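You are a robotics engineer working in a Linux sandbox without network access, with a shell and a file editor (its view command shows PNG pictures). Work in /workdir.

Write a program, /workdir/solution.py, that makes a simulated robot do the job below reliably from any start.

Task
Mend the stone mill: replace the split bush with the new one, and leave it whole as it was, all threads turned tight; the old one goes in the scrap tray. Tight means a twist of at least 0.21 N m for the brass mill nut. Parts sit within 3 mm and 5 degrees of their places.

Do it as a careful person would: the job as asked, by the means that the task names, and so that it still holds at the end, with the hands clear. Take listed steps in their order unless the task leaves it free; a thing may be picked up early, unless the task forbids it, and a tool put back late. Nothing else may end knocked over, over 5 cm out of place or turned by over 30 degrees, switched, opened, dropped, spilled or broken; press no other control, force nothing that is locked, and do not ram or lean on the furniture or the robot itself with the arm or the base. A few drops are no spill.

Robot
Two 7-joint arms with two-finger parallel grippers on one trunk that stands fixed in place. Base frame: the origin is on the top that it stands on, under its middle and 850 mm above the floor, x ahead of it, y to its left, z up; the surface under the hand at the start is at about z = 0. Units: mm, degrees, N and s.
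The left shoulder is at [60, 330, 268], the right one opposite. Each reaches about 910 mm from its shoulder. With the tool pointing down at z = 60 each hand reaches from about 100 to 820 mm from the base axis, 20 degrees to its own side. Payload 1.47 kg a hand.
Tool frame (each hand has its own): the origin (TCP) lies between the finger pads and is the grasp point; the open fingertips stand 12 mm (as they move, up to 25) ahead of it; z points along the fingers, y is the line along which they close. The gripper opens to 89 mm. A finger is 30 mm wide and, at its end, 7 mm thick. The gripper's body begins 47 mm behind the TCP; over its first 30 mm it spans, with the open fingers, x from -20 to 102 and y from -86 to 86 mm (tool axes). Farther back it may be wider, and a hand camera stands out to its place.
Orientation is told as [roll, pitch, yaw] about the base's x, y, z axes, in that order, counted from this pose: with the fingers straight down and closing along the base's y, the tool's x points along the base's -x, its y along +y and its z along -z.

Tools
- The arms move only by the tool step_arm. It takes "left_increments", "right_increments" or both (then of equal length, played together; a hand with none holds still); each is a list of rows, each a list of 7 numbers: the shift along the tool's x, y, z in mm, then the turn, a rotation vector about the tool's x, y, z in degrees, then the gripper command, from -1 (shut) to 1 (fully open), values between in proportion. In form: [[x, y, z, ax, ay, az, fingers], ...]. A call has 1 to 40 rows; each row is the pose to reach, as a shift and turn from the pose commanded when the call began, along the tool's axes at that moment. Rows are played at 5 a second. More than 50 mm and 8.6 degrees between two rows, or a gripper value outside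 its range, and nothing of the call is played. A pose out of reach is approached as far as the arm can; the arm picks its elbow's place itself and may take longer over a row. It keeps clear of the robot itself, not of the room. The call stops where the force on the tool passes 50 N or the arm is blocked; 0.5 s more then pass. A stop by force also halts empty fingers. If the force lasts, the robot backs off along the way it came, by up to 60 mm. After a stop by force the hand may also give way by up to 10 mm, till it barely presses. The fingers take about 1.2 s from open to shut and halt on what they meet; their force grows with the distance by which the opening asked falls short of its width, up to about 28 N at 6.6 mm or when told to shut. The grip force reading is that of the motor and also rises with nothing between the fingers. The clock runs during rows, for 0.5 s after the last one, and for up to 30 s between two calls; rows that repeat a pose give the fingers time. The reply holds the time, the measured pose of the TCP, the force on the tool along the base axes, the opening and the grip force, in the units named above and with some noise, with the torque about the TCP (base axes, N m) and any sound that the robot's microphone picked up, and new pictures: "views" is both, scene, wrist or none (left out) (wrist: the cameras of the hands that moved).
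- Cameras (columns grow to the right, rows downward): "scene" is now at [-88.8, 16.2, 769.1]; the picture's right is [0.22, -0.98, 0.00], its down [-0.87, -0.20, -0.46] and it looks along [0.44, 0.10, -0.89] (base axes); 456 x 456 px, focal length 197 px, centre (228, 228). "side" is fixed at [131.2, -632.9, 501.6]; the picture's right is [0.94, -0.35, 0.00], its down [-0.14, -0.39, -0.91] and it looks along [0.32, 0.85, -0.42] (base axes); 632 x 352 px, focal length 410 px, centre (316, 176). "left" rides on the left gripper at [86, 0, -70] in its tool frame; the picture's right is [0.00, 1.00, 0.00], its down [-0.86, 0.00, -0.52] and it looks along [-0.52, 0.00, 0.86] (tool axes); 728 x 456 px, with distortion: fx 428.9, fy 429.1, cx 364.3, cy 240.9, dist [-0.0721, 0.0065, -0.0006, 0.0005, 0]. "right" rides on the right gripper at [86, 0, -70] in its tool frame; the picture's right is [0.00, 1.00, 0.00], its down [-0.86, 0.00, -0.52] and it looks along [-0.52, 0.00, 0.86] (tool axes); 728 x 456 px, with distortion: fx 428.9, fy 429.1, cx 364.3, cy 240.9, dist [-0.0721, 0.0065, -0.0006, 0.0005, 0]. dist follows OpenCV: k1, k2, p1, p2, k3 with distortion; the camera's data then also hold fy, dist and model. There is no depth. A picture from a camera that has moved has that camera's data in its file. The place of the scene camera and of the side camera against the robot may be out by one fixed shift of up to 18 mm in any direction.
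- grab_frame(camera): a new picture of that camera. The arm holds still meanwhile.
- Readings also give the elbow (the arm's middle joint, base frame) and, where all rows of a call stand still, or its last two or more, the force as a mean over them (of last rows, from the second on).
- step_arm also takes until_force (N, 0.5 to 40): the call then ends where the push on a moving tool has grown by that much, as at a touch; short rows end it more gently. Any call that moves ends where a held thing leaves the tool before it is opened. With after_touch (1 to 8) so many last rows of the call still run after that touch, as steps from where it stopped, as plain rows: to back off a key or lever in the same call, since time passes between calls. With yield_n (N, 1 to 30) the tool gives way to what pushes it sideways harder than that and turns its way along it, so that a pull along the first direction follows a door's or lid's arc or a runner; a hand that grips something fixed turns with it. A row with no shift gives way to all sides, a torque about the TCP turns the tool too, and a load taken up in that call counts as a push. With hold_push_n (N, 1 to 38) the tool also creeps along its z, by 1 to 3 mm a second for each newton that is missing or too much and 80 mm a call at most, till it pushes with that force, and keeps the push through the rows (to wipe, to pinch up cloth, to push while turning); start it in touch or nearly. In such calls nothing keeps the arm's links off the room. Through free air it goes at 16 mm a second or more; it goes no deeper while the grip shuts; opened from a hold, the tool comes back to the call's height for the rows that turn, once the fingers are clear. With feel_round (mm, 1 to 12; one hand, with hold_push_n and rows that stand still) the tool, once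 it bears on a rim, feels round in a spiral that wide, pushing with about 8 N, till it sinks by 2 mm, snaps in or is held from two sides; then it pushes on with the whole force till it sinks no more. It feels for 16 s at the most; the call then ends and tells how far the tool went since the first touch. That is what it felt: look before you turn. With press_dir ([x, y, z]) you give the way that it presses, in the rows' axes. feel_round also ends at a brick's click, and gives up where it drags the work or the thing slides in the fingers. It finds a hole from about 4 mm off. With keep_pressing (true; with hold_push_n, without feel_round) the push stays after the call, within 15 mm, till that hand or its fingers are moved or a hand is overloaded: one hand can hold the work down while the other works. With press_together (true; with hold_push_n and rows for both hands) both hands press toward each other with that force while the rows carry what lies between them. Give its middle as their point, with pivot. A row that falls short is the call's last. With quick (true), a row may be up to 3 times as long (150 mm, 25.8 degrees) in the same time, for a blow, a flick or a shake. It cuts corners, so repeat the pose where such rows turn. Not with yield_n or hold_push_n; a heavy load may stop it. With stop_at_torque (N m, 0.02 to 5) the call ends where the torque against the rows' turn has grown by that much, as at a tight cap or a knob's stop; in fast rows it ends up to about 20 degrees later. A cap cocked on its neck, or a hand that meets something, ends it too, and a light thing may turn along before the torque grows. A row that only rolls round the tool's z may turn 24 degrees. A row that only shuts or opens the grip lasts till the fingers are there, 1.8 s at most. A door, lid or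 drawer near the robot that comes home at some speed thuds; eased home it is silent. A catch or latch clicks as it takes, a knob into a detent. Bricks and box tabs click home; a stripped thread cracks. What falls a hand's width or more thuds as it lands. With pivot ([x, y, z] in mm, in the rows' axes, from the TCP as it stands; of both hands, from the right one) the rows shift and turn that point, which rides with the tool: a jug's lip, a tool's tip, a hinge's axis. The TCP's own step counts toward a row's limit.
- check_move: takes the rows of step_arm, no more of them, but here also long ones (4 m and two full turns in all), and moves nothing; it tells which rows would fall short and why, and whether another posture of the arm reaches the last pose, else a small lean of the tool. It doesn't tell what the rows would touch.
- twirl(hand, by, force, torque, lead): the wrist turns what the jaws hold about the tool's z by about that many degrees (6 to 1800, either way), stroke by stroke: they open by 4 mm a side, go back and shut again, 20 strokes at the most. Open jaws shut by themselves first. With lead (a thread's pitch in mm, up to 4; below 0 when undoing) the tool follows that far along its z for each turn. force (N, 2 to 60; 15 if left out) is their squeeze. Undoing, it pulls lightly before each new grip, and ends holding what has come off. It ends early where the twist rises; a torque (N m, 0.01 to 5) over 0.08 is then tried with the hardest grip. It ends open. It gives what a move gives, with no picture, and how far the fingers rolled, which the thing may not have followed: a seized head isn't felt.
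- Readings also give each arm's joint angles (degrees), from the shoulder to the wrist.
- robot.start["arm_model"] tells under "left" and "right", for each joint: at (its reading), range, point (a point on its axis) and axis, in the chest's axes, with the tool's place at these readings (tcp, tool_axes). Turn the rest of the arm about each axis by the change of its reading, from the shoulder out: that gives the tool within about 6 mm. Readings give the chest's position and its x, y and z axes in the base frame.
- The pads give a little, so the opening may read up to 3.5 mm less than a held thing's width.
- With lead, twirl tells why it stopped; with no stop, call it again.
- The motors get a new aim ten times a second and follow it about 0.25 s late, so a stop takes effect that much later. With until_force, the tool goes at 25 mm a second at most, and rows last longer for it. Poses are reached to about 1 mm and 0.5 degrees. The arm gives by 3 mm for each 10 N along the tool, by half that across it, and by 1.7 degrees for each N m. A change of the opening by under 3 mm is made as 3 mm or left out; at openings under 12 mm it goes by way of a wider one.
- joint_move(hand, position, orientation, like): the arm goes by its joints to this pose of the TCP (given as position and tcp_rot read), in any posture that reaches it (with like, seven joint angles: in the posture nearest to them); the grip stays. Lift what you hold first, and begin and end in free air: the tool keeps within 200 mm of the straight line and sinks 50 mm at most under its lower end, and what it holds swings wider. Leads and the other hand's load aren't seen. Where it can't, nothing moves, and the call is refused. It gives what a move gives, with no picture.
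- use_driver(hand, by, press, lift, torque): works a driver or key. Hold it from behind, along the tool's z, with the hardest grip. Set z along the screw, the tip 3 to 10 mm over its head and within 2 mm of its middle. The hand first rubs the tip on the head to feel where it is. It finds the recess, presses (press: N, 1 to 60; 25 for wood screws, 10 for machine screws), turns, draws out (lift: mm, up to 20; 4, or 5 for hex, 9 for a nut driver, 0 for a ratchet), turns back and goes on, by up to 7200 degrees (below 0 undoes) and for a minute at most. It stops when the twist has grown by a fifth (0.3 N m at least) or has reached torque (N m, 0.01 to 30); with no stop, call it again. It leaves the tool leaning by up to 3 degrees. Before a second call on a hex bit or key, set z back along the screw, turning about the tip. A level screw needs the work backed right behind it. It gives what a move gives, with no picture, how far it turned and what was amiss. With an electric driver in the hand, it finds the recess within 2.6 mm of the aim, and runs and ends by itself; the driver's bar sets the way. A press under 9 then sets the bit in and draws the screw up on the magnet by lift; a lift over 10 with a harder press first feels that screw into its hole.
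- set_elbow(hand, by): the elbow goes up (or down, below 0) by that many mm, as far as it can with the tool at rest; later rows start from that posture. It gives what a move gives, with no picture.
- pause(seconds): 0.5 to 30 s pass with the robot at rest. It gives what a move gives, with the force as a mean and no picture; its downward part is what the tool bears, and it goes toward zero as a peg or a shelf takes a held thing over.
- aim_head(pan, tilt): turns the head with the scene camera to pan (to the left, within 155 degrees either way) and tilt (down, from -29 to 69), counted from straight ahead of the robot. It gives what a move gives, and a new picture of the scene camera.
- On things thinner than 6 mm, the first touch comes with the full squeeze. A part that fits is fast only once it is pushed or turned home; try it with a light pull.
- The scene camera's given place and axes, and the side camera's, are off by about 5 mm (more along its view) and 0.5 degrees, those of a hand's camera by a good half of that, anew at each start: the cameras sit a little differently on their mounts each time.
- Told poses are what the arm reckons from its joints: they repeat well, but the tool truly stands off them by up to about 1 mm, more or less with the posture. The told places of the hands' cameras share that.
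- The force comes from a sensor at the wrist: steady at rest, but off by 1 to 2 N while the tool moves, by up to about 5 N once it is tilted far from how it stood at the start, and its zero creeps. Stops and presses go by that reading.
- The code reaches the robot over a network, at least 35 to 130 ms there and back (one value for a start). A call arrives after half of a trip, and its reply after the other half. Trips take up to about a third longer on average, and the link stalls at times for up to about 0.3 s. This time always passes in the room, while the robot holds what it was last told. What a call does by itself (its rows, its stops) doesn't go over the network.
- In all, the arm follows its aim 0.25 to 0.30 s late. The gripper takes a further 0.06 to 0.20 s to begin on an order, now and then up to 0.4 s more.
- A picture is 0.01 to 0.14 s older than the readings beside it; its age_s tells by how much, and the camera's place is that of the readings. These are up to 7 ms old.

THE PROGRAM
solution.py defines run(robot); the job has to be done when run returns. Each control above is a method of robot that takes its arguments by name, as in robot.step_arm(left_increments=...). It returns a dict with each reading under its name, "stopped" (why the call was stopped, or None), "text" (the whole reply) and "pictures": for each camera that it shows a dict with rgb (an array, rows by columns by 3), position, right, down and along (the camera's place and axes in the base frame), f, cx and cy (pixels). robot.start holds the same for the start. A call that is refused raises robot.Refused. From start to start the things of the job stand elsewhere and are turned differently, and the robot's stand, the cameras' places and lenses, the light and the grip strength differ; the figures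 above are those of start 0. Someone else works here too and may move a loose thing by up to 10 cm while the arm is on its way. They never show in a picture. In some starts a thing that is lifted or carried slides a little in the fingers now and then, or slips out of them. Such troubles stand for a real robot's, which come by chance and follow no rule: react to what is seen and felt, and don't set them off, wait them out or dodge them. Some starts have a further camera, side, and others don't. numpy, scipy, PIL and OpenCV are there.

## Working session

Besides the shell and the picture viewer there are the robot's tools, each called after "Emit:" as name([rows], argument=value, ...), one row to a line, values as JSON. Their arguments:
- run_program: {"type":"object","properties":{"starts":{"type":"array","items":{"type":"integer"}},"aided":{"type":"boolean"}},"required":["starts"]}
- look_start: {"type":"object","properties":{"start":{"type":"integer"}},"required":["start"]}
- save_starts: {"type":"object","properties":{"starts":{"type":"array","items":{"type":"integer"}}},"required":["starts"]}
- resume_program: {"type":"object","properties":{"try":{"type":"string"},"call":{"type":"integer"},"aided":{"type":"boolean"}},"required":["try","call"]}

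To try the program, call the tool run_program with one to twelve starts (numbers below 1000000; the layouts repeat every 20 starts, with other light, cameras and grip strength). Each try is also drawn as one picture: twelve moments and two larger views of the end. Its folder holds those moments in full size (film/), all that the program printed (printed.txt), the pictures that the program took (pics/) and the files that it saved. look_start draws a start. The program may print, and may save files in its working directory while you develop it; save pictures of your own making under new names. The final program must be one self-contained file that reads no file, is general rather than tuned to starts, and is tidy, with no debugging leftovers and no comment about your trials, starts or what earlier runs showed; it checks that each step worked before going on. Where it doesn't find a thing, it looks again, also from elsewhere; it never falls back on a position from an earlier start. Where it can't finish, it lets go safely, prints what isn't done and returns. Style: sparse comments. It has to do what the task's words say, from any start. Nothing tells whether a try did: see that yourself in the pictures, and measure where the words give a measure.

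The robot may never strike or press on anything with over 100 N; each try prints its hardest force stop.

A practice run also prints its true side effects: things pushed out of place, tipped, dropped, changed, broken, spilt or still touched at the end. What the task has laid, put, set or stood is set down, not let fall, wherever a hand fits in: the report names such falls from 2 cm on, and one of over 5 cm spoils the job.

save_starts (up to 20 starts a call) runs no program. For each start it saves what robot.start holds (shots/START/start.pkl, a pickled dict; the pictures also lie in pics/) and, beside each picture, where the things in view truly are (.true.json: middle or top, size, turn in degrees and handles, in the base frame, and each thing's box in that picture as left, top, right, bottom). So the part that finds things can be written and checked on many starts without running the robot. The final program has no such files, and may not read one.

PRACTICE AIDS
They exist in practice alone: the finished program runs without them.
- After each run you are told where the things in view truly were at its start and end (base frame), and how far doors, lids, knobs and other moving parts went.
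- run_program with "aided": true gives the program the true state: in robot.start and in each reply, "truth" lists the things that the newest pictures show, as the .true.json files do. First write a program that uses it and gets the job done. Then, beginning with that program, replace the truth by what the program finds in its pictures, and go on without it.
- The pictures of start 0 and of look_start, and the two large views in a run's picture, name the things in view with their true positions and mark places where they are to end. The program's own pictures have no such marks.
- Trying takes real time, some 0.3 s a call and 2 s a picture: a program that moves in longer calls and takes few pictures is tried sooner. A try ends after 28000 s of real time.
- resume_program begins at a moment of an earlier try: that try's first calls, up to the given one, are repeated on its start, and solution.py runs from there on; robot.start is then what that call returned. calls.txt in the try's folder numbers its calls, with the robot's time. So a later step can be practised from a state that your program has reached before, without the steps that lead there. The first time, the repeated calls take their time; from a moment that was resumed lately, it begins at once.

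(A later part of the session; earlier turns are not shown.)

View /workdir/v1.png

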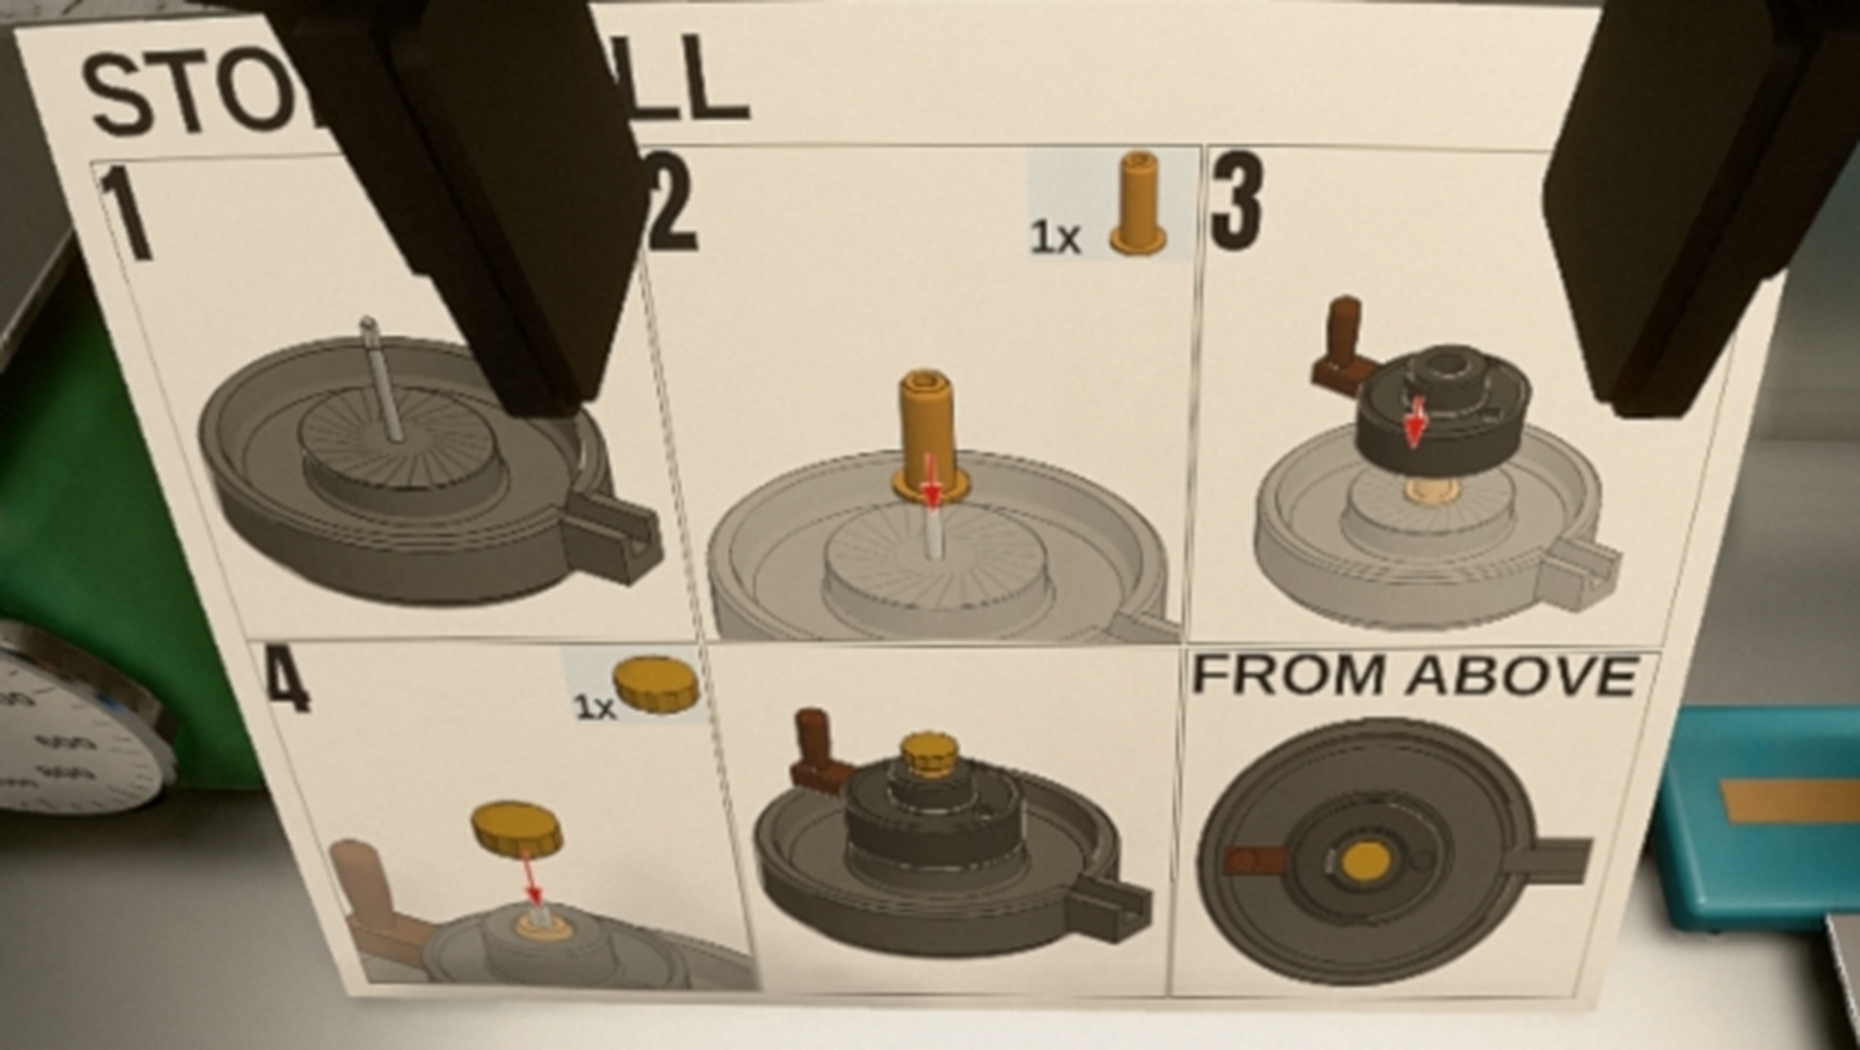

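View /workdir/v2.png

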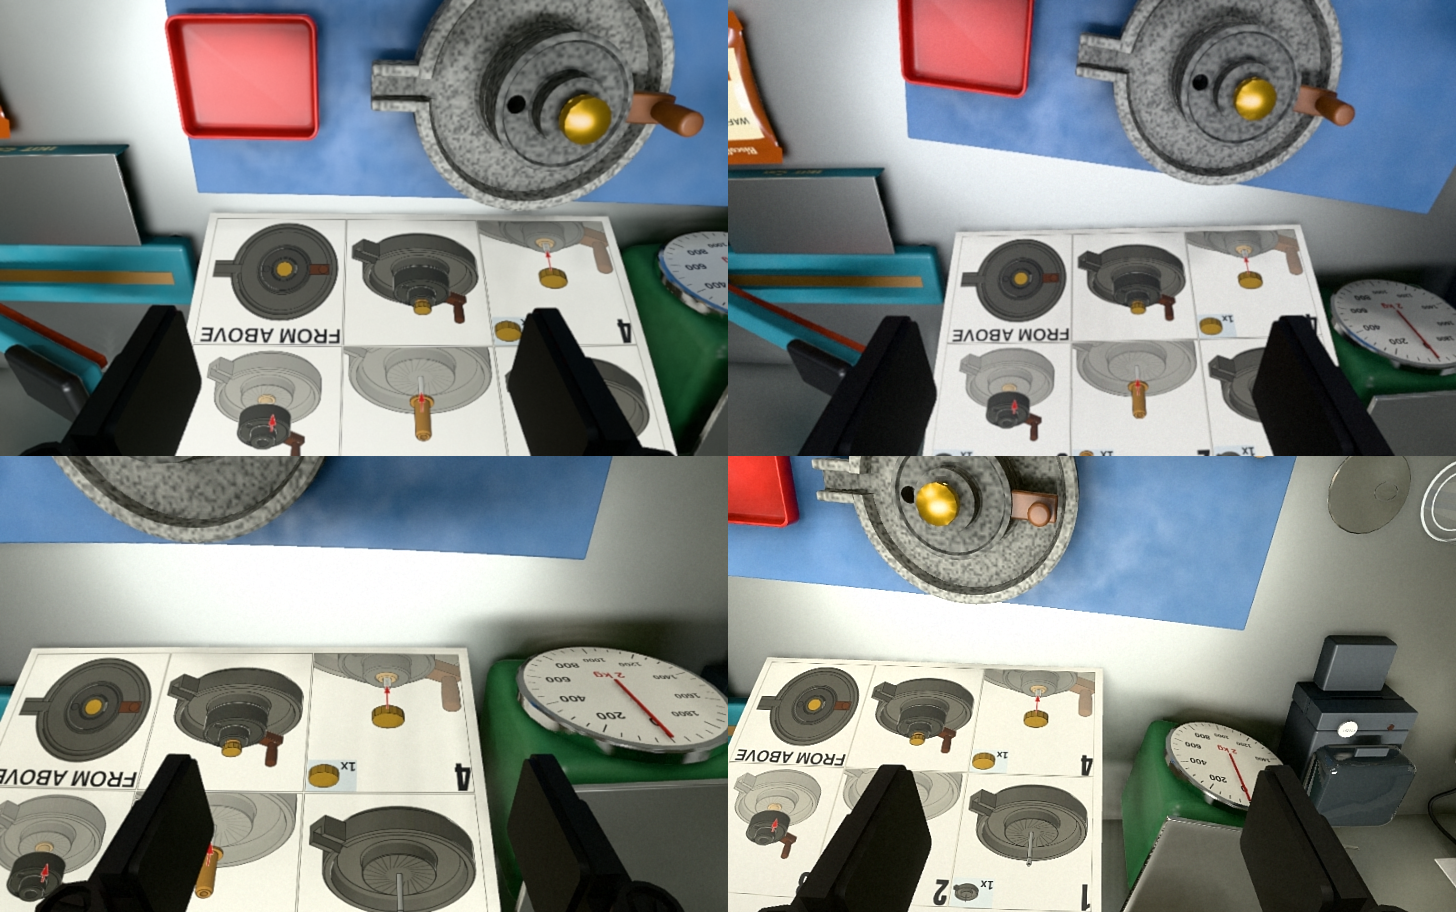

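```bash
cd /workdir && mkdir -p dev && cat > dev/base.py <<'E'
import numpy as np, cv2, pickle
from scipy.spatial.transform import Rotation as Rot
DOWN = np.diag([-1.0, 1.0, -1.0])
def rot(yaw=0, pitch=0, roll=0):
    return Rot.from_euler('xyz', [roll, pitch, yaw], degrees=True).as_matrix() @ DOWN
class Arm:
    def __init__(s, robot, hand):
        s.r, s.h = robot, hand
        s.take(robot.start); s.g = 1.0
    def take(s, d):
        s.d = d
        s.p = np.array(d[s.h+'_position'], float)
        e = d[s.h+'_tcp_rot']; s.R = rot(e[2], e[1], e[0])
        return d
    def rows(s, p, R=None, g=None, step=40, ang=8):
        R = s.R if R is None else R
        dp = s.R.T @ (np.array(p, float) - s.p)
        rv = Rot.from_matrix(s.R.T @ R).as_rotvec(degrees=True)
        n = int(max(1, np.ceil(np.linalg.norm(dp)/step), np.ceil(np.linalg.norm(rv)/ang)))
        g = s.g if g is None else g
        return [[*map(float, dp*k/n), *map(float, rv*k/n), g] for k in range(1, n+1)]
    def step(s, rows, **k):
        s.g = rows[-1][6]
        return s.take(s.r.step_arm(**{s.h+'_increments': rows}, **k))
    def go(s, p, R=None, g=None, step=40, hold=1, **k):
        rows = s.rows(p, R, g, step)
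        d = s.step(rows + [rows[-1]]*hold, **k)
        s.say('go %s' % np.round(p, 1))
        return d
    def grip(s, g):
        s.step([[0]*6+[g]]*2); s.say('grip')
    def say(s, t=''):
        d, h = s.d, s.h
        print(h, t, '->', d[h+'_position'], d[h+'_tcp_rot'], 'F', d[h+'_contact_force'], 'T', d[h+'_torque'], 'gap', d[h+'_finger_gap'], d[h+'_grip_force'], 'q', d[h+'_joint angles'], d['stopped'], 't', d['time'])
    def check(s, p, R):
        d = s.r.check_move(**{s.h+'_increments': s.rows(p, R)})
        print('check', s.h, np.round(p), d['text'][:400].replace('\n', ' | '))
        return d
    def pic(s, name):
        d = s.r.grab_frame(camera=s.h)
        pickle.dump((d, s.p, s.R), open(name+'.pkl', 'wb'))
        return d
def truth(d):
    t = d['truth']
    if isinstance(t, dict): t = t['things']
    return {x['name']: x for x in t}
E
cat dev/base.py > solution.py; cat >> solution.py <<'E'
def run(robot):
    T = truth(robot.start)
    m = np.array(T['brass mill nut']['centre']); b = np.array(T['new bush']['centre']); t = np.array(T['scrap tray']['centre'])
    L, R = Arm(robot, 'left'), Arm(robot, 'right')
    L.say(); R.say()
    d = L.check([b[0], b[1], 50], rot(0)); print(d.keys())
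    L.check([b[0], b[1], 50], rot(170))
    R.check([t[0], t[1], 50], rot(0))
    R.check([t[0], t[1], 50], rot(90))
    R.check([242, -308, 50], rot(0))
    R.check([242, -308, 50], rot(90))
    R.check([242, -308, 50], rot(-90))
    L.go([330, 560, 420], rot(0))
    R.go([m[0]+20, m[1], 230], rot(0))
    d = R.pic('a0'); print(d.keys()); print(d['text'])
    for yaw in (0, 45, 90, 135, 175, -90):
        print(yaw, end=' '); R.check([b[0], b[1], 50], rot(yaw))
    R.go([m[0], m[1], 180], rot(0)); R.pic('a1'); print(R.d['text'])
    R.go([m[0], m[1], 180], rot(90)); R.pic('a2')
    R.go([m[0], m[1]-20, 190], rot(90, -35)); R.pic('a3')
    R.go([m[0], m[1], 230], rot(90))
    R.go([b[0]+30, b[1]-30, 170], rot(135)); R.pic('a4')
    robot.grab_frame(camera='scene'); robot.grab_frame(camera='side')
E
```

```text
(no output)
```

Emit:
run_program(starts=[19], aided=true)

```text
start 19: the program ran to its end; ended at 16 s after 27 calls; force stops 0; side effects: none; picture: runs/002_start19/film.png
truly, at the start (base frame, mm): stone mill bed middle [240.0, 27.0, 68.0], turned -91.0 degrees; new bush middle [167.0, 316.0, 36.0], turned -91.0 degrees; top millstone middle [241.0, 63.0, 93.0], turned -91.0 degrees; brass mill nut middle [241.0, 44.0, 126.0], turned -91.0 degrees; mill scrap top [235.0, -199.0, 12.0], turned -91.0 degrees; market dial scale pan middle [631.0, 351.0, 203.0], slid to 0.0 (shut 0.0, open 16.0); stone mill leaflet middle [585.0, 25.0, 133.0], turned -88.0 degrees; market dial scale middle [628.0, 351.0, 85.0], turned -85.0 degrees; label printer print button middle [510.0, 495.0, 78.0], slid to -0.0 (shut 0.0, open 2.0); scrap tray middle [235.0, -199.0, 21.0], turned -91.0 degrees; mill board middle [241.0, 44.0, 4.0],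 turned -91.0 degrees; label printer roll cover middle [583.0, 520.0, 104.0], turned to -0.0 degrees (shut 0.0, open 100.0); impulse bag sealer press arm middle [550.0, -364.0, 132.0], turned to -24.0 degrees (shut -24.0, open 0.0); cookie can lid middle [265.0, 485.0, 2.0], turned 90.0 degrees; label printer middle [533.0, 520.0, 51.0], turned -90.0 degrees
truly, at the end (base frame, mm): stone mill bed middle [240.0, 27.0, 68.0], turned -91.0 degrees; new bush middle [167.0, 316.0, 36.0], turned -91.0 degrees; top millstone middle [241.0, 63.0, 93.0], turned -91.0 degrees; brass mill nut middle [241.0, 44.0, 126.0], turned -91.0 degrees; mill scrap top [235.0, -199.0, 12.0], turned -91.0 degrees; mill board middle [241.0, 44.0, 4.0], turned -91.0 degrees; cookie can lid middle [270.0, 700.0, 102.0], turned 90.0 degrees; can seamer lifting lever middle [478.0, 720.0, 124.0], turned to 0.0 degrees (shut 0.0, open 50.0); scrap tray middle [235.0, -199.0, 21.0], turned -91.0 degrees; stone mill leaflet middle [585.0, 25.0, 133.0], turned -88.0 degrees; empty cookie can middle [270.0, 590.0, 50.0], turned 90.0 degrees; label printer print button middle [510.0, 495.0, 78.0], slid to -0.0 (shut 0.0, open 2.0); cashew cookie middle [270.0, 700.0, 43.0], turned 90.0 degrees; label printer roll cover middle [583.0, 520.0, 104.0], turned to -0.0 degrees (shut 0.0, open 100.0); full cookie can middle [270.0, 700.0, 50.0], turned 90.0 degrees; can seamer middle [505.0, 820.0, 150.0], turned -90.0 degrees
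truly, parts that move: market dial scale pan slides from 0 (shut) to 16 (open) mm: 0 at the start, 0 to 0 on the way, 0 at the end; label printer print button slides from 0 (shut) to 2 (open) mm: -0 at the start, -0 to -0 on the way, -0 at the end; label printer roll cover turns from 0 (shut) to 100 (open) degrees: -0 at the start, -0 to -0 on the way, -0 at the end; impulse bag sealer press arm turns from -24 (shut) to 0 (open) degrees: -24 at the start, -24 to -24 on the way, -24 at the end; can seamer lifting lever turns from 0 (shut) to 50 (open) degrees: 0 at the start, 0 to 0 on the way, 0 at the end; can seamer chuck turns from 0 (shut) to 360 (open) degrees: -0 at the start, -0 to -0 on the way, -0 at the end; can seamer start button slides from 0 (shut) to 2 (open) mm: -0 at the start, -0 to -0 on the way, -0 at the end
by 27.0 mm and 7.0 degrees; no clear posture reaches the last pose from here)
135 check right [167. 316.  50.] right hand would fall short: row 15, 16, 17 (row 15: joint 7 at its end (1 is at the shoulder); short by 22.0 mm and 9.0 degrees; no clear posture reaches the last pose from here)
175 check right [167. 316.  50.] right hand would fall short: row 15, 16, 17, 18, 19, 20, 21, 22 (row 15: joint 7 at its end (1 is at the shoulder); short by 14.0 mm and 7.0 degrees; no clear posture reaches the last pose from here; it does with the tool turned by [1.0, 15.0, 0.0] degrees about the base axes)
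-90 check right [167. 316.  50.] right hand would fall short: row 11, 12 (row 11: the arm would meet the robot's body; short by 18.0 mm and 5.0 degrees; no clear posture reaches the last pose from here)
right go [241.  44. 180.] -> [241.1, 43.9, 179.7] [-0.1, 0.0, 0.0] F [0.1, -0.1, -0.4] T [0.02, 0.01, 0.0] gap 88.7 0.1 q [49.0, -7.1, 14.8, 132.9, 2.2, 54.1, -117.6] None t 6.8
time: 6.8
left_position: [330.4, 559.7, 419.0]
left_tcp_rot: [0.0, 0.0, 0.0]
left_contact_force: [-0.2, 0.0, 0.1]
left_torque: [0.0, -0.04, 0.01]
left_finger_gap: 88.7
left_grip_force: 0.1
left_joint angles: [66.8, -64.2, -43.3, 100.4, -48.4, 124.4, -168.1]
left_elbow: [-4.2, 570.9, 430.1]
right_position: [241.1, 43.9, 179.7]
right_tcp_rot: [-0.1, 0.0, 0.0]
right_contact_force: [0.1, -0.1, -0.4]
right_torque: [0.02, 0.01, 0.0]
right_finger_gap: 88.7
right_grip_force: 0.1
right_joint angles: [49.0, -7.1, 14.8, 132.9, 2.2, 54.1, -117.6]
right_elbow: [59.0, -311.0, 565.0]
right joints allow a turn about the tool's z of: [330.0, -60.0]
chest position: [0.1, 0.0, 268.0]
chest axes: [[1.0, 0.0, 0.0], [0.0, 1.0, 0.0], [0.0, 0.0, 1.0]]
head pan, tilt: [0.6, 66.3]
right go [241.  44. 180.] -> [241.2, 44.2, 180.1] [-0.1, -0.3, 90.2] F [-0.3, -0.1, -0.1] T [0.02, -0.04, 0.0] gap 88.7 0.1 q [148.3, -36.5, -75.3, 130.6, -39.2, 65.6, -175.4] None t 10.3
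right go [241.  24. 190.] -> [240.7, 24.2, 190.0] [-0.1, -34.8, 89.9] F [0.0, 0.0, -0.4] T [0.03, 0.0, -0.01] gap 88.7 0.0 q [119.6, -60.0, -69.9, 156.6, -66.2, 35.6, -169.7] None t 12.2
right go [241.  44. 230.] -> [241.1, 43.7, 230.5] [0.1, -0.2, 89.9] F [0.1, 0.1, -0.2] T [-0.02, 0.02, 0.0] gap 88.7 0.0 q [146.5, -38.8, -68.7, 125.3, -37.1, 74.4, -175.4] None t 14.1
right go [197. 286. 170.] -> [227.0, 121.5, 210.5] [0.3, -0.1, 104.2] F [-0.3, -0.1, -0.2] T [0.01, -0.04, -0.01] gap 88.7 0.2 q [175.5, -57.2, -79.8, 111.5, -55.7, 86.4, -175.2] None t 15.3
```

```bash
cd /workdir && ls runs/002_start19 runs/002_start19/*/; head -42 runs/002_start19/printed.txt | cut -c1-330; head -5 runs/002_start19/calls.txt | cut -c1-200
```

```text
runs/002_start19:
a0.pkl
a1.pkl
a2.pkl
a3.pkl
a4.pkl
calls.txt
film
film.png
pics
printed.txt
solution.py

runs/002_start19/film/:
00_0s.png
01_0s.png
02_5s.png
03_5s.png
04_10s.png
05_10s.png
06_15s.png
07_15s.png
08_15s.png
09_15s.png
10_16s.png
11_16s.png

runs/002_start19/pics/:
000_left.json
000_left.png
000_right.json
000_right.png
000_scene.json
000_scene.png
000_side.json
000_side.png
011_right.json
011_right.png
019_right.json
019_right.png
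022_right.json
022_right.png
024_right.json
024_right.png
028_right.json
028_right.png
029_scene.json
029_scene.png
030_side.json
030_side.png
left  -> [384.8, 257.2, 319.0] [0.0, 0.0, 0.0] F [0.1, -0.1, -0.2] T [0.02, 0.01, 0.0] gap 88.7 0.2 q [74.8, -44.4, -42.8, 127.0, -28.3, 88.8, -138.1] None t 0.0
right  -> [384.6, -72.8, 344.8] [0.0, 0.0, 0.0] F [0.1, 0.0, -0.1] T [0.0, 0.01, 0.0] gap 88.7 0.1 q [39.4, -12.4, -0.9, 110.9, -0.2, 81.5, -141.4] None t 0.0
check left [167. 316.  50.] left hand would fall short: row 7, 8, 9 (row 7: the arm would meet the robot's body; short by 26.0 mm and 0.0 degrees; no clear posture reaches the last pose from here)
dict_keys(['stopped', 'text', 'left hand would fall short', 'truth', 'pictures'])
check left [167. 316.  50.] left hand would fall short: row 19, 20, 21, 22 (row 19: joint 2, 4 at its end (1 is at the shoulder); short by 10.0 mm and 4.0 degrees; no clear posture reaches the last pose from here; it does with the tool turned by [3.0, 15.0, 0.0] degrees about the base axes)
check right [ 235. -199.   50.] every row is in reach
check right [ 235. -199.   50.] right hand would fall short: row 12 (row 12: joint 2, 7 at its end (1 is at the shoulder); short by 10.0 mm and 3.0 degrees; another posture of the arm reaches the last pose)
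check right [ 242 -308   50] every row is in reach
check right [ 242 -308   50] right hand would fall short: row 10, 11, 12 (row 10: joint 2, 7 at its end (1 is at the shoulder); short by 8.0 mm and 2.0 degrees; another posture of the arm reaches the last pose)
check right [ 242 -308   50] every row is in reach
left go [330 560 420] -> [330.3, 560.1, 419.0] [-0.1, 0.0, 0.0] F [-0.1, -0.1, 0.2] T [0.02, -0.01, 0.0] gap 88.7 0.1 q [66.8, -64.2, -43.4, 100.3, -48.4, 124.4, -168.1] None t 3.1
right go [261.  44. 230.] -> [260.6, 44.1, 229.9] [-0.1, 0.0, 0.0] F [-0.1, 0.0, 0.1] T [-0.01, -0.02, 0.0] gap 88.7 0.1 q [48.0, -8.6, 13.1, 125.8, 2.2, 62.7, -120.0] None t 5.1
dict_keys(['stopped', 'text', 'taken', 'truth', 'pictures'])
taken
0 check right [167. 316.  50.] right hand would fall short: row 8, 9 (row 8: the arm would meet the robot's body; short by 40.0 mm and 0.0 degrees; no clear posture reaches the last pose from here)
45 check right [167. 316.  50.] right hand would fall short: row 8, 9 (row 8: the arm would meet the robot's body; short by 35.0 mm and 5.0 degrees; no clear posture reaches the last pose from here)
90 check right [167. 316.  50.] right hand would fall short: row 10, 11, 12 (row 10: the arm would meet the robot's body; short by 27.0 mm and 7.0 degrees; no clear posture reaches the last pose from here)
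135 check right [167. 316.  50.] right hand would fall short: row 15, 16, 17 (row 15: joint 7 at its end (1 is at the shoulder); short by 22.0 mm and 9.0 degrees; no clear posture reaches the last pose from here)
175 check right [167. 316.  50.] right hand would fall short: row 15, 16, 17, 18, 19, 20, 21, 22 (row 15: joint 7 at its end (1 is at the shoulder); short by 14.0 mm and 7.0 degrees; no clear posture reaches the last pose from here; it does with the tool turned by [1.0, 15.0, 0.0] degrees about the base axes)
-90 check right [167. 316.  50.] right hand would fall short: row 11, 12 (row 11: the arm would meet the robot's body; short by 18.0 mm and 5.0 degrees; no clear posture reaches the last pose from here)
right go [241.  44. 180.] -> [241.1, 43.9, 179.7] [-0.1, 0.0, 0.0] F [0.1, -0.1, -0.4] T [0.02, 0.01, 0.0] gap 88.7 0.1 q [49.0, -7.1, 14.8, 132.9, 2.2, 54.1, -117.6] None t 6.8
time: 6.8
left_position: [330.4, 559.7, 419.0]
left_tcp_rot: [0.0, 0.0, 0.0]
left_contact_force: [-0.2, 0.0, 0.1]
left_torque: [0.0, -0.04, 0.01]
left_finger_gap: 88.7
left_grip_force: 0.1
left_joint angles: [66.8, -64.2, -43.3, 100.4, -48.4, 124.4, -168.1]
left_elbow: [-4.2, 570.9, 430.1]
right_position: [241.1, 43.9, 179.7]
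right_tcp_rot: [-0.1, 0.0, 0.0]
right_contact_force: [0.1, -0.1, -0.4]
right_torque: [0.02, 0.01, 0.0]
right_finger_gap: 88.7
right_grip_force: 0.1
right_joint angles: [49.0, -7.1, 14.8, 132.9, 2.2, 54.1, -117.6]
right_elbow: [59.0, -311.0, 565.0]
right joints allow a turn about the tool's z of: [330.0, -60.0]
chest position: [0.1, 0.0, 268.0]
chest axes: [[1.0, 0.0, 0.0], [0.0, 1.0, 0.0], [0.0, 0.0, 1.0]]
head pan, tilt: [0.6, 66.3]
1 0.1 s check_move
2 0.1 s check_move
3 0.2 s check_move
4 0.3 s check_move
5 0.3 s check_move
```

View /workdir/runs/002_start19/film.png

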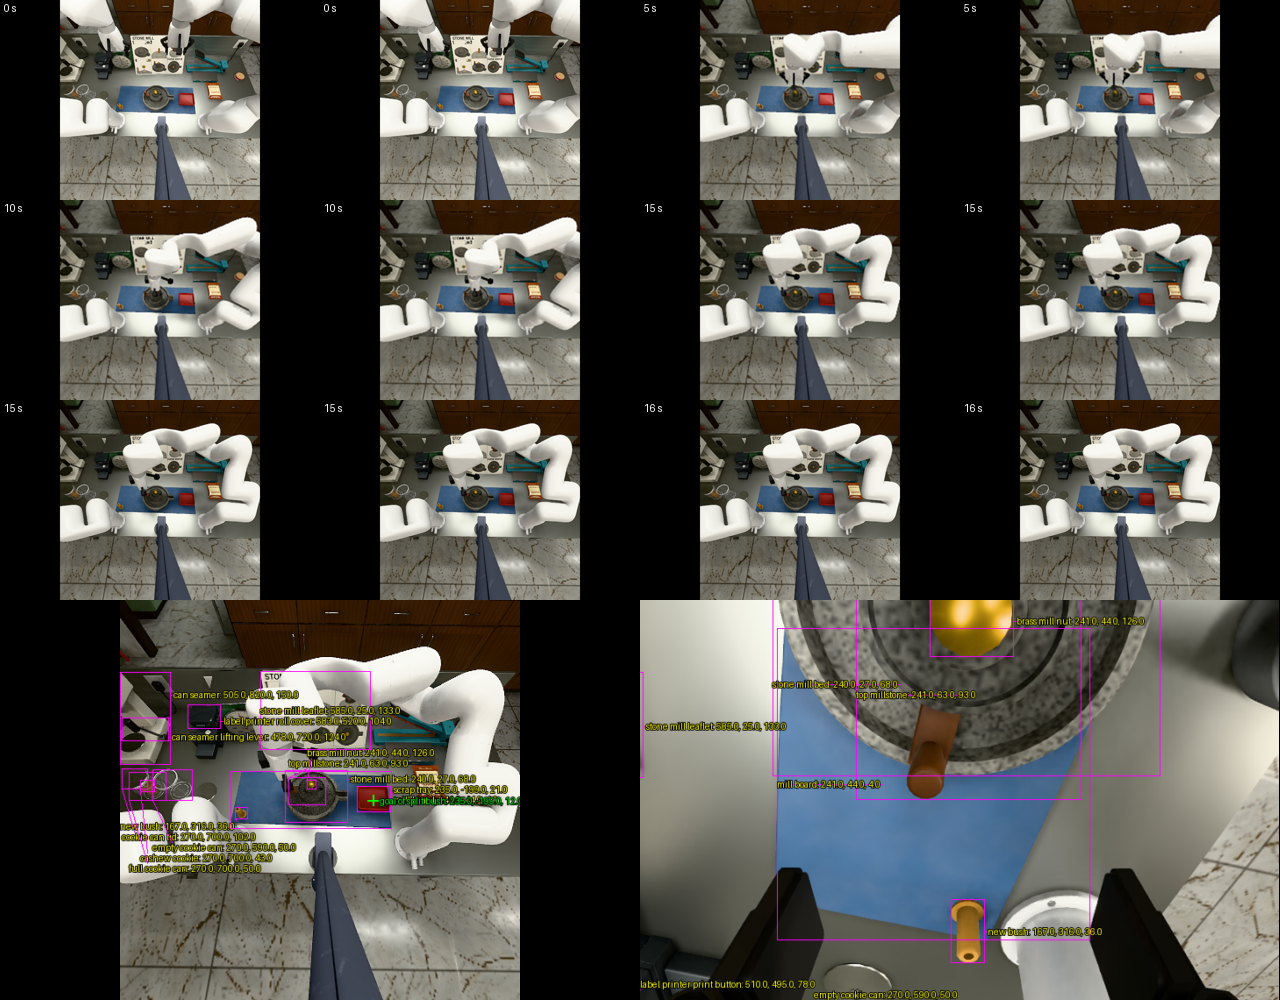

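```bash
cd /workdir && cat > dev/mont.py <<'E'
import sys
from PIL import Image, ImageDraw
def mont(files,out,cols=2,scale=1.0):
    ims=[Image.open(f).convert('RGB') for f in files]
    w=int(max(i.width for i in ims)*scale);h=int(max(i.height for i in ims)*scale)
    im=Image.new('RGB',(w*cols,h*((len(ims)+cols-1)//cols)))
    for k,(i,f) in enumerate(zip(ims,files)):
        i=i.resize((int(i.width*scale),int(i.height*scale)),Image.LANCZOS)
        ImageDraw.Draw(i).text((3,3),'/'.join(f.split('/')[-3::2]),fill=(255,0,255))
        im.paste(i,(w*(k%cols),h*(k//cols)))
    im.save(out)
if __name__=='__main__':
    mont(sys.argv[4:],sys.argv[1],int(sys.argv[2]),float(sys.argv[3]))
E
python3 dev/mont.py v1.png 2 1 runs/002_start19/pics/0{11,19,22,24}_right.png
```

```text
(no output)
```

View /workdir/v1.png

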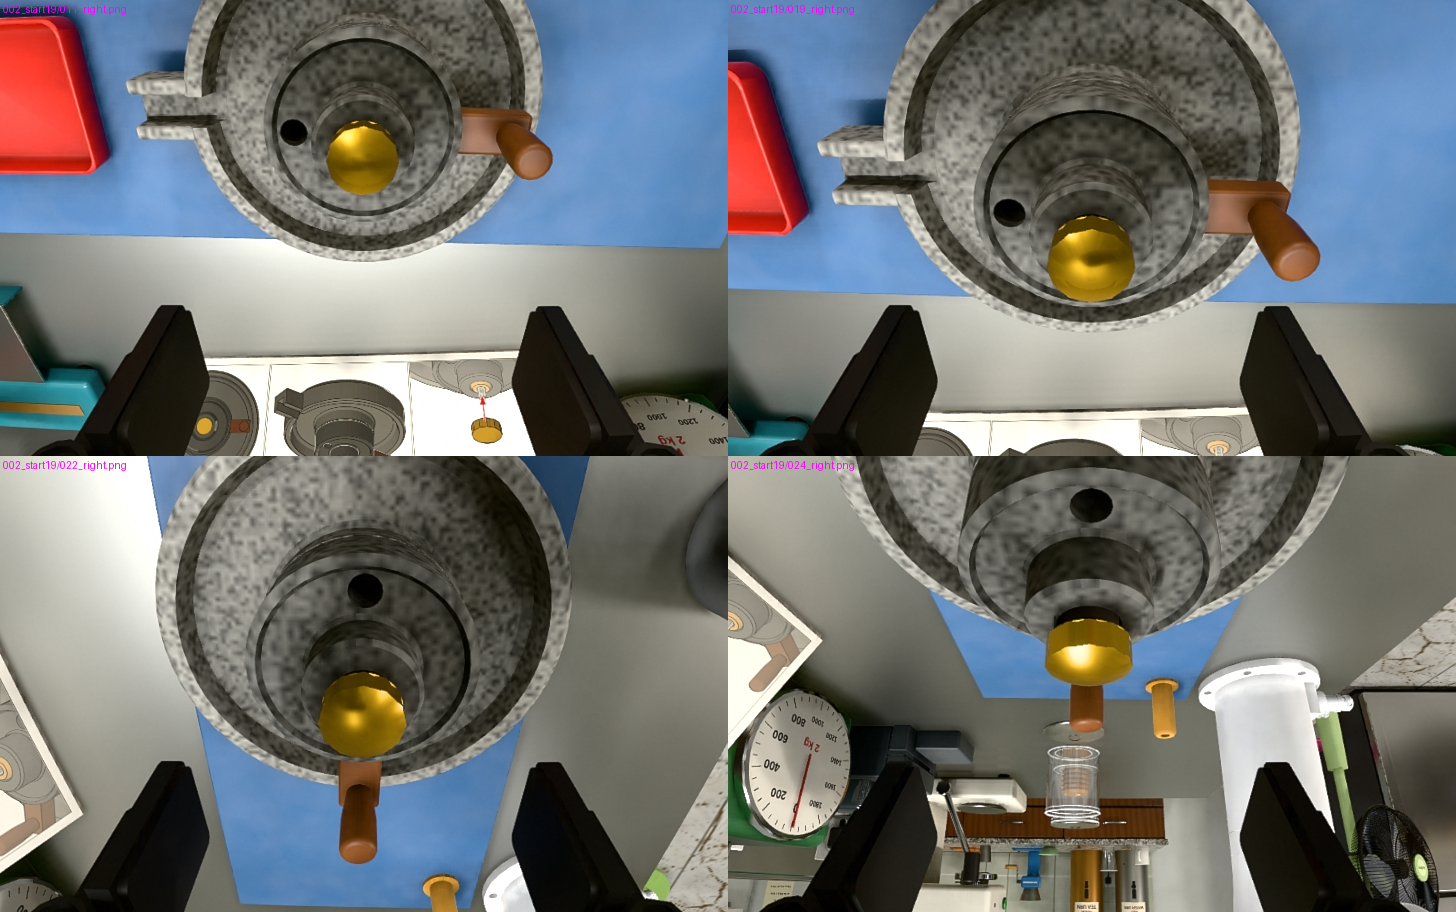

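```bash
cd /workdir && cat > dev/cam.py <<'E'
import numpy as np, cv2, pickle, json
def proj(c,P):
    P=np.atleast_2d(P)-np.array(c['position']); A=np.array([c['right'],c['down'],c['along']])
    q=P@A.T; x=q[:,0]/q[:,2]; y=q[:,1]/q[:,2]
    if 'dist' in c:
        k1,k2,p1,p2,k3=c['dist']; r=x*x+y*y; s=1+k1*r+k2*r*r
        x,y=x*s+2*p1*x*y+p2*(r+2*x*x), y*s+p1*(r+2*y*y)+2*p2*x*y
    return np.c_[c['f']*x+c['cx'],c.get('fy',c['f'])*y+c['cy']]
def circ(c,r,z,n=60):
    a=np.linspace(0,2*np.pi,n,endpoint=False); return np.c_[c[0]+r*np.cos(a),c[1]+r*np.sin(a),np.full(n,z)]
def load(f):
    c=json.load(open(f.replace('.png','.json'))); c['rgb']=cv2.imread(f)[:,:,::-1].copy(); return c
def overlay(c,pts,S=3,box=None):
    im=cv2.resize(c['rgb'],None,fx=S,fy=S,interpolation=cv2.INTER_CUBIC)
    cols=[(255,0,0),(0,255,0),(0,255,255),(255,0,255),(255,255,0),(0,0,255)]
    for i,P in enumerate(pts):
        for u,v in proj(c,P): cv2.circle(im,(int(u*S),int(v*S)),1,cols[i%6],-1)
    if box: im=im[box[1]*S:box[3]*S,box[0]*S:box[2]*S]
    return im
E
cat > dev/o1.py <<'E'
from cam import *
m=[241,44]
ims=[]
for n in ('019','022','024'):
    c=load(f'runs/002_start19/pics/{n}_right.png')
    ims.append(overlay(c,[circ(m,15,135),circ(m,15,123),circ(m,24,114),circ(m,24,94),circ(m,50,96),circ(m,50,60),circ(m,104,48,150)],S=2,box=(210,0,520,320)))
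cv2.imwrite('v1.png',np.hstack(ims)[:,:,::-1])
E
python3 dev/o1.py
```

```text
(no output)
```

View /workdir/v1.png

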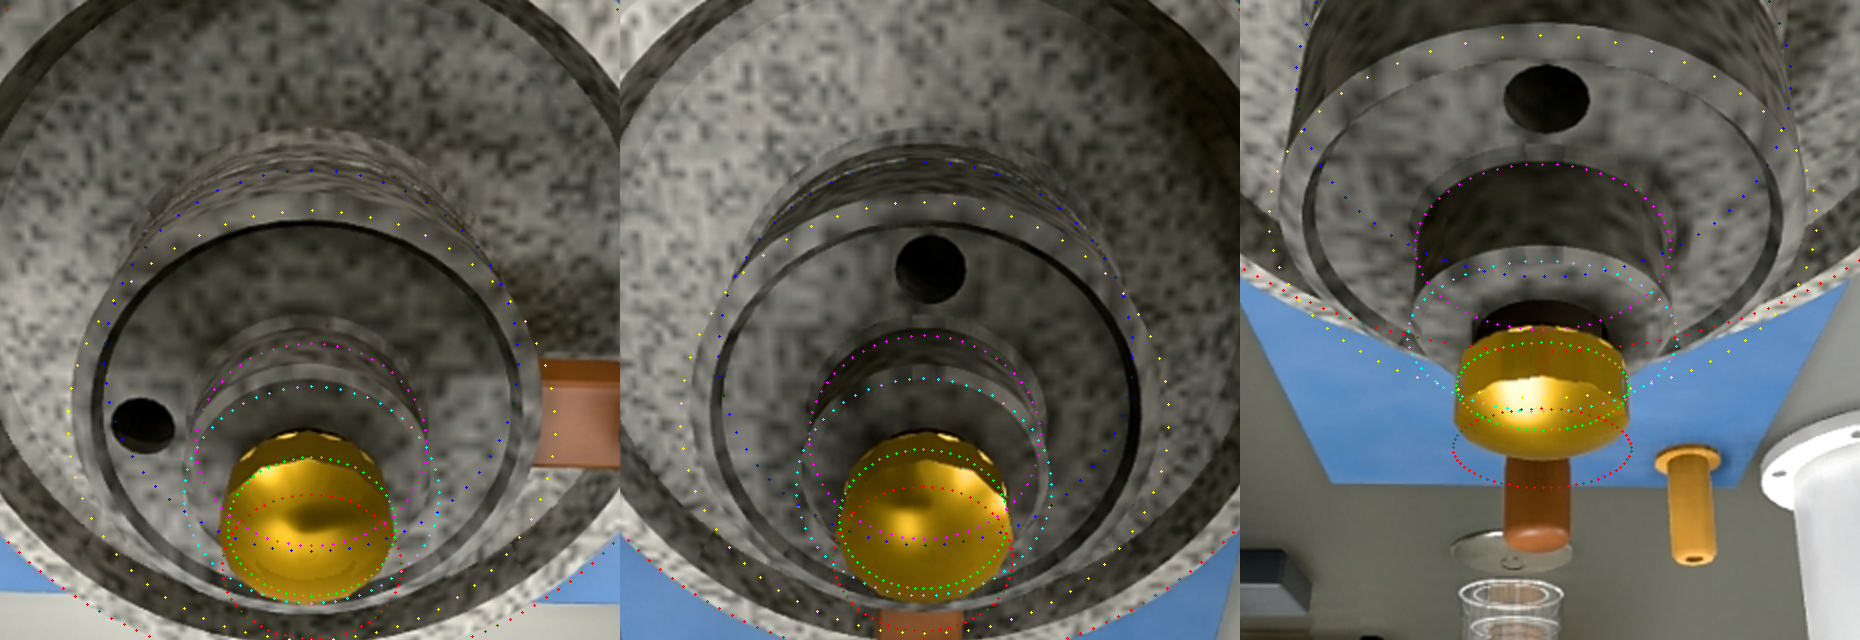

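```bash
cd /workdir && cat dev/base.py > solution.py; cat >> solution.py <<'E'
def extra(d):
    print('   TEXT:', ' | '.join(l for l in d['text'].split('\n') if not l.startswith(('left_','right_','chest','head','time'))))
def run(robot):
    T = truth(robot.start)
    m = np.array(T['brass mill nut']['centre'])
    L, R = Arm(robot, 'left'), Arm(robot, 'right')
    L.go([330, 500, 420], rot(30))
    Y = -120
    R.go([m[0], m[1], 200], rot(Y), g=-1)
    R.go([m[0], m[1], 175], rot(Y))
    extra(R.go([m[0], m[1], 145], rot(Y), step=2, until_force=3))
    R.go([m[0], m[1], 175], rot(Y))
    R.grip(0.1)
    R.go([m[0], m[1], 143], rot(Y), step=10)
    R.pic('b0')
    R.grip(-1)
    R.pic('b1')
    for k in range(12):
        d = R.take(robot.twirl(hand='right', by=-360, force=30, lead=-2, torque=1.0)); R.say('twirl'); extra(d)
        d = R.pic('c%d' % k); print(truth(d).get('brass mill nut'))
        if 'off' in R.d['text']: break
    R.g = -1
    R.go(R.p + [0, 0, 40], step=3, until_force=6)
    d = R.pic('d0'); print(truth(d).get('brass mill nut'))
    robot.grab_frame(camera='side')
E
```

```text
(no output)
```

Emit:
run_program(starts=[19], aided=true)

```text
start 19: the program ran to its end; ended at 260 s after 27 calls; force stops 0; side effects: mill nut is still touched; picture: runs/003_start19/film.png
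truly, at the start (base frame, mm): stone mill bed middle [240.0, 27.0, 68.0], turned -91.0 degrees; new bush middle [167.0, 316.0, 36.0], turned -91.0 degrees; top millstone middle [241.0, 63.0, 93.0], turned -91.0 degrees; brass mill nut middle [241.0, 44.0, 126.0], turned -91.0 degrees; mill scrap top [235.0, -199.0, 12.0], turned -91.0 degrees; market dial scale pan middle [631.0, 351.0, 203.0], slid to 0.0 (shut 0.0, open 16.0); stone mill leaflet middle [585.0, 25.0, 133.0], turned -88.0 degrees; market dial scale middle [628.0, 351.0, 85.0], turned -85.0 degrees; label printer print button middle [510.0, 495.0, 78.0], slid to -0.0 (shut 0.0, open 2.0); scrap tray middle [235.0, -199.0, 21.0], turned -91.0 degrees; mill board middle [241.0, 44.0, 4.0], turned -91.0 degrees; label printer roll cover middle [583.0, 520.0, 104.0], turned to -0.0 degrees (shut 0.0, open 100.0); impulse bag sealer press arm middle [550.0, -364.0, 132.0], turned to -24.0 degrees (shut -24.0, open 0.0); cookie can lid middle [265.0, 485.0, 2.0], turned 90.0 degrees; label printer middle [533.0, 520.0, 51.0], turned -90.0 degrees
truly, at the end (base frame, mm): stone mill bed middle [240.0, 27.0, 68.0], turned -91.0 degrees; new bush middle [167.0, 316.0, 36.0], turned -91.0 degrees; top millstone middle [241.0, 63.0, 93.0], turned -91.0 degrees; brass mill nut middle [240.0, 45.0, 179.0], turned 59.0 degrees; split bush middle [241.0, 44.0, 88.0], turned -91.0 degrees; mill scrap top [235.0, -199.0, 12.0], turned -91.0 degrees; mill board middle [241.0, 44.0, 4.0], turned -91.0 degrees; scrap tray middle [235.0, -199.0, 21.0], turned -91.0 degrees; stone mill leaflet middle [585.0, 25.0, 133.0], turned -88.0 degrees; cookie can lid middle [270.0, 700.0, 102.0], turned 90.0 degrees;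 label printer print button middle [510.0, 495.0, 78.0], slid to -0.0 (shut 0.0, open 2.0); can seamer lifting lever middle [478.0, 720.0, 124.0], turned to 0.0 degrees (shut 0.0, open 50.0); empty cookie can middle [270.0, 590.0, 50.0], turned 90.0 degrees; market dial scale pan middle [631.0, 351.0, 203.0], slid to 0.0 (shut 0.0, open 16.0); label printer roll cover middle [583.0, 520.0, 104.0], turned to -0.0 degrees (shut 0.0, open 100.0); can seamer chuck middle [470.0, 820.0, 190.0], turned to -0.0 degrees (shut 0.0, open 360.0)
truly, parts that move: market dial scale pan slides from 0 (shut) to 16 (open) mm: 0 at the start, 0 to 0 on the way, 0 at the end; label printer print button slides from 0 (shut) to 2 (open) mm: -0 at the start, -0 to -0 on the way, -0 at the end; label printer roll cover turns from 0 (shut) to 100 (open) degrees: -0 at the start, -0 to -0 on the way, -0 at the end; impulse bag sealer press arm turns from -24 (shut) to 0 (open) degrees: -24 at the start, -24 to -24 on the way, -24 at the end; can seamer lifting lever turns from 0 (shut) to 50 (open) degrees: 0 at the start, 0 to 0 on the way, 0 at the end; can seamer chuck turns from 0 (shut) to 360 (open) degrees: -0 at the start, -0 to -0 on the way, -0 at the end
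120.2] F [0.0, 0.4, -0.3] T [-0.06, 0.0, 0.0] gap 42.9 0.1 q [33.7, -4.6, 30.5, 135.9, 2.7, 47.8, 2.5] None t 91.6
   TEXT: fingers rolled: -360.0 | strokes: 4
{'name': 'brass mill nut', 'centre': [241.0, 44.0, 128.0], 'size': [30.0, 30.0, 20.0], 'yaw': -101.0, 'tilt': 0, 'foot_top_z': [118.0, 138.0]}
right twirl -> [240.2, 44.3, 148.5] [0.7, 0.6, -120.3] F [-0.1, 0.2, 0.2] T [-0.03, -0.02, 0.0] gap 44.1 0.1 q [32.7, -5.2, 31.6, 136.0, 2.6, 47.9, 2.7] None t 130.4
   TEXT: fingers rolled: -360.0 | strokes: 4
{'name': 'brass mill nut', 'centre': [241.0, 44.0, 129.0], 'size': [30.0, 30.0, 20.0], 'yaw': -101.0, 'tilt': 0, 'foot_top_z': [120.0, 139.0]}
right twirl -> [240.1, 44.5, 150.3] [1.2, 0.6, -120.7] F [-0.3, 0.4, -0.2] T [-0.07, -0.06, 0.01] gap 44.1 0.0 q [31.8, -5.4, 32.7, 135.9, 2.3, 48.2, 3.6] None t 168.9
   TEXT: fingers rolled: -360.0 | strokes: 4
{'name': 'brass mill nut', 'centre': [241.0, 44.0, 131.0], 'size': [30.0, 30.0, 20.0], 'yaw': -101.0, 'tilt': 0, 'foot_top_z': [121.0, 140.0]}
right twirl -> [240.1, 44.6, 153.0] [1.8, 0.6, -120.5] F [-0.2, 0.3, -0.1] T [-0.06, -0.04, 0.0] gap 44.1 0.0 q [31.2, -5.7, 33.6, 135.6, 1.7, 48.7, 4.1] None t 207.7
   TEXT: fingers rolled: -360.0 | strokes: 4
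{'name': 'brass mill nut', 'centre': [241.0, 44.0, 132.0], 'size': [30.0, 30.0, 20.0], 'yaw': -101.0, 'tilt': 0, 'foot_top_z': [122.0, 142.0]}
right twirl -> [240.4, 44.7, 154.8] [1.5, 0.6, -120.8] F [0.1, 0.3, -0.1] T [-0.06, 0.02, 0.0] gap 44.1 0.0 q [31.8, -5.9, 32.8, 135.5, 2.2, 49.0, 3.9] None t 247.6
   TEXT: fingers rolled: -360.0 | strokes: 4
{'name': 'brass mill nut', 'centre': [241.0, 44.0, 133.0], 'size': [30.0, 30.0, 20.0], 'yaw': -101.0, 'tilt': 0, 'foot_top_z': [123.0, 143.0]}
right twirl -> [239.7, 44.8, 160.1] [-1.3, -1.1, 39.2] F [0.2, 0.5, -0.7] T [-0.09, 0.03, -0.01] gap 29.3 28.6 q [41.0, -6.0, 23.8, 135.0, 0.9, 50.1, -155.1] it has come off its thread and is still held t 256.6
   TEXT: fingers rolled: -160.0 | strokes: 2 | stopped: it has come off its thread and is still held
{'name': 'brass mill nut', 'centre': [241.0, 45.0, 138.0], 'size': [30.0, 30.0, 20.0], 'yaw': 59.0, 'tilt': 2, 'foot_top_z': [128.0, 149.0]}
right go [239.7  44.8 200.1] -> [239.6, 44.8, 200.4] [-1.3, -1.1, 39.2] F [0.1, 0.3, -0.8] T [-0.05, 0.0, 0.0] gap 29.3 27.5 q [41.2, -9.5, 23.1, 131.2, 2.4, 57.1, -156.4] None t 260.3
{'name': 'brass mill nut', 'centre': [241.0, 45.0, 179.0], 'size': [30.0, 30.0, 20.0], 'yaw': 59.0, 'tilt': 2, 'foot_top_z': [168.0, 189.0]}
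```

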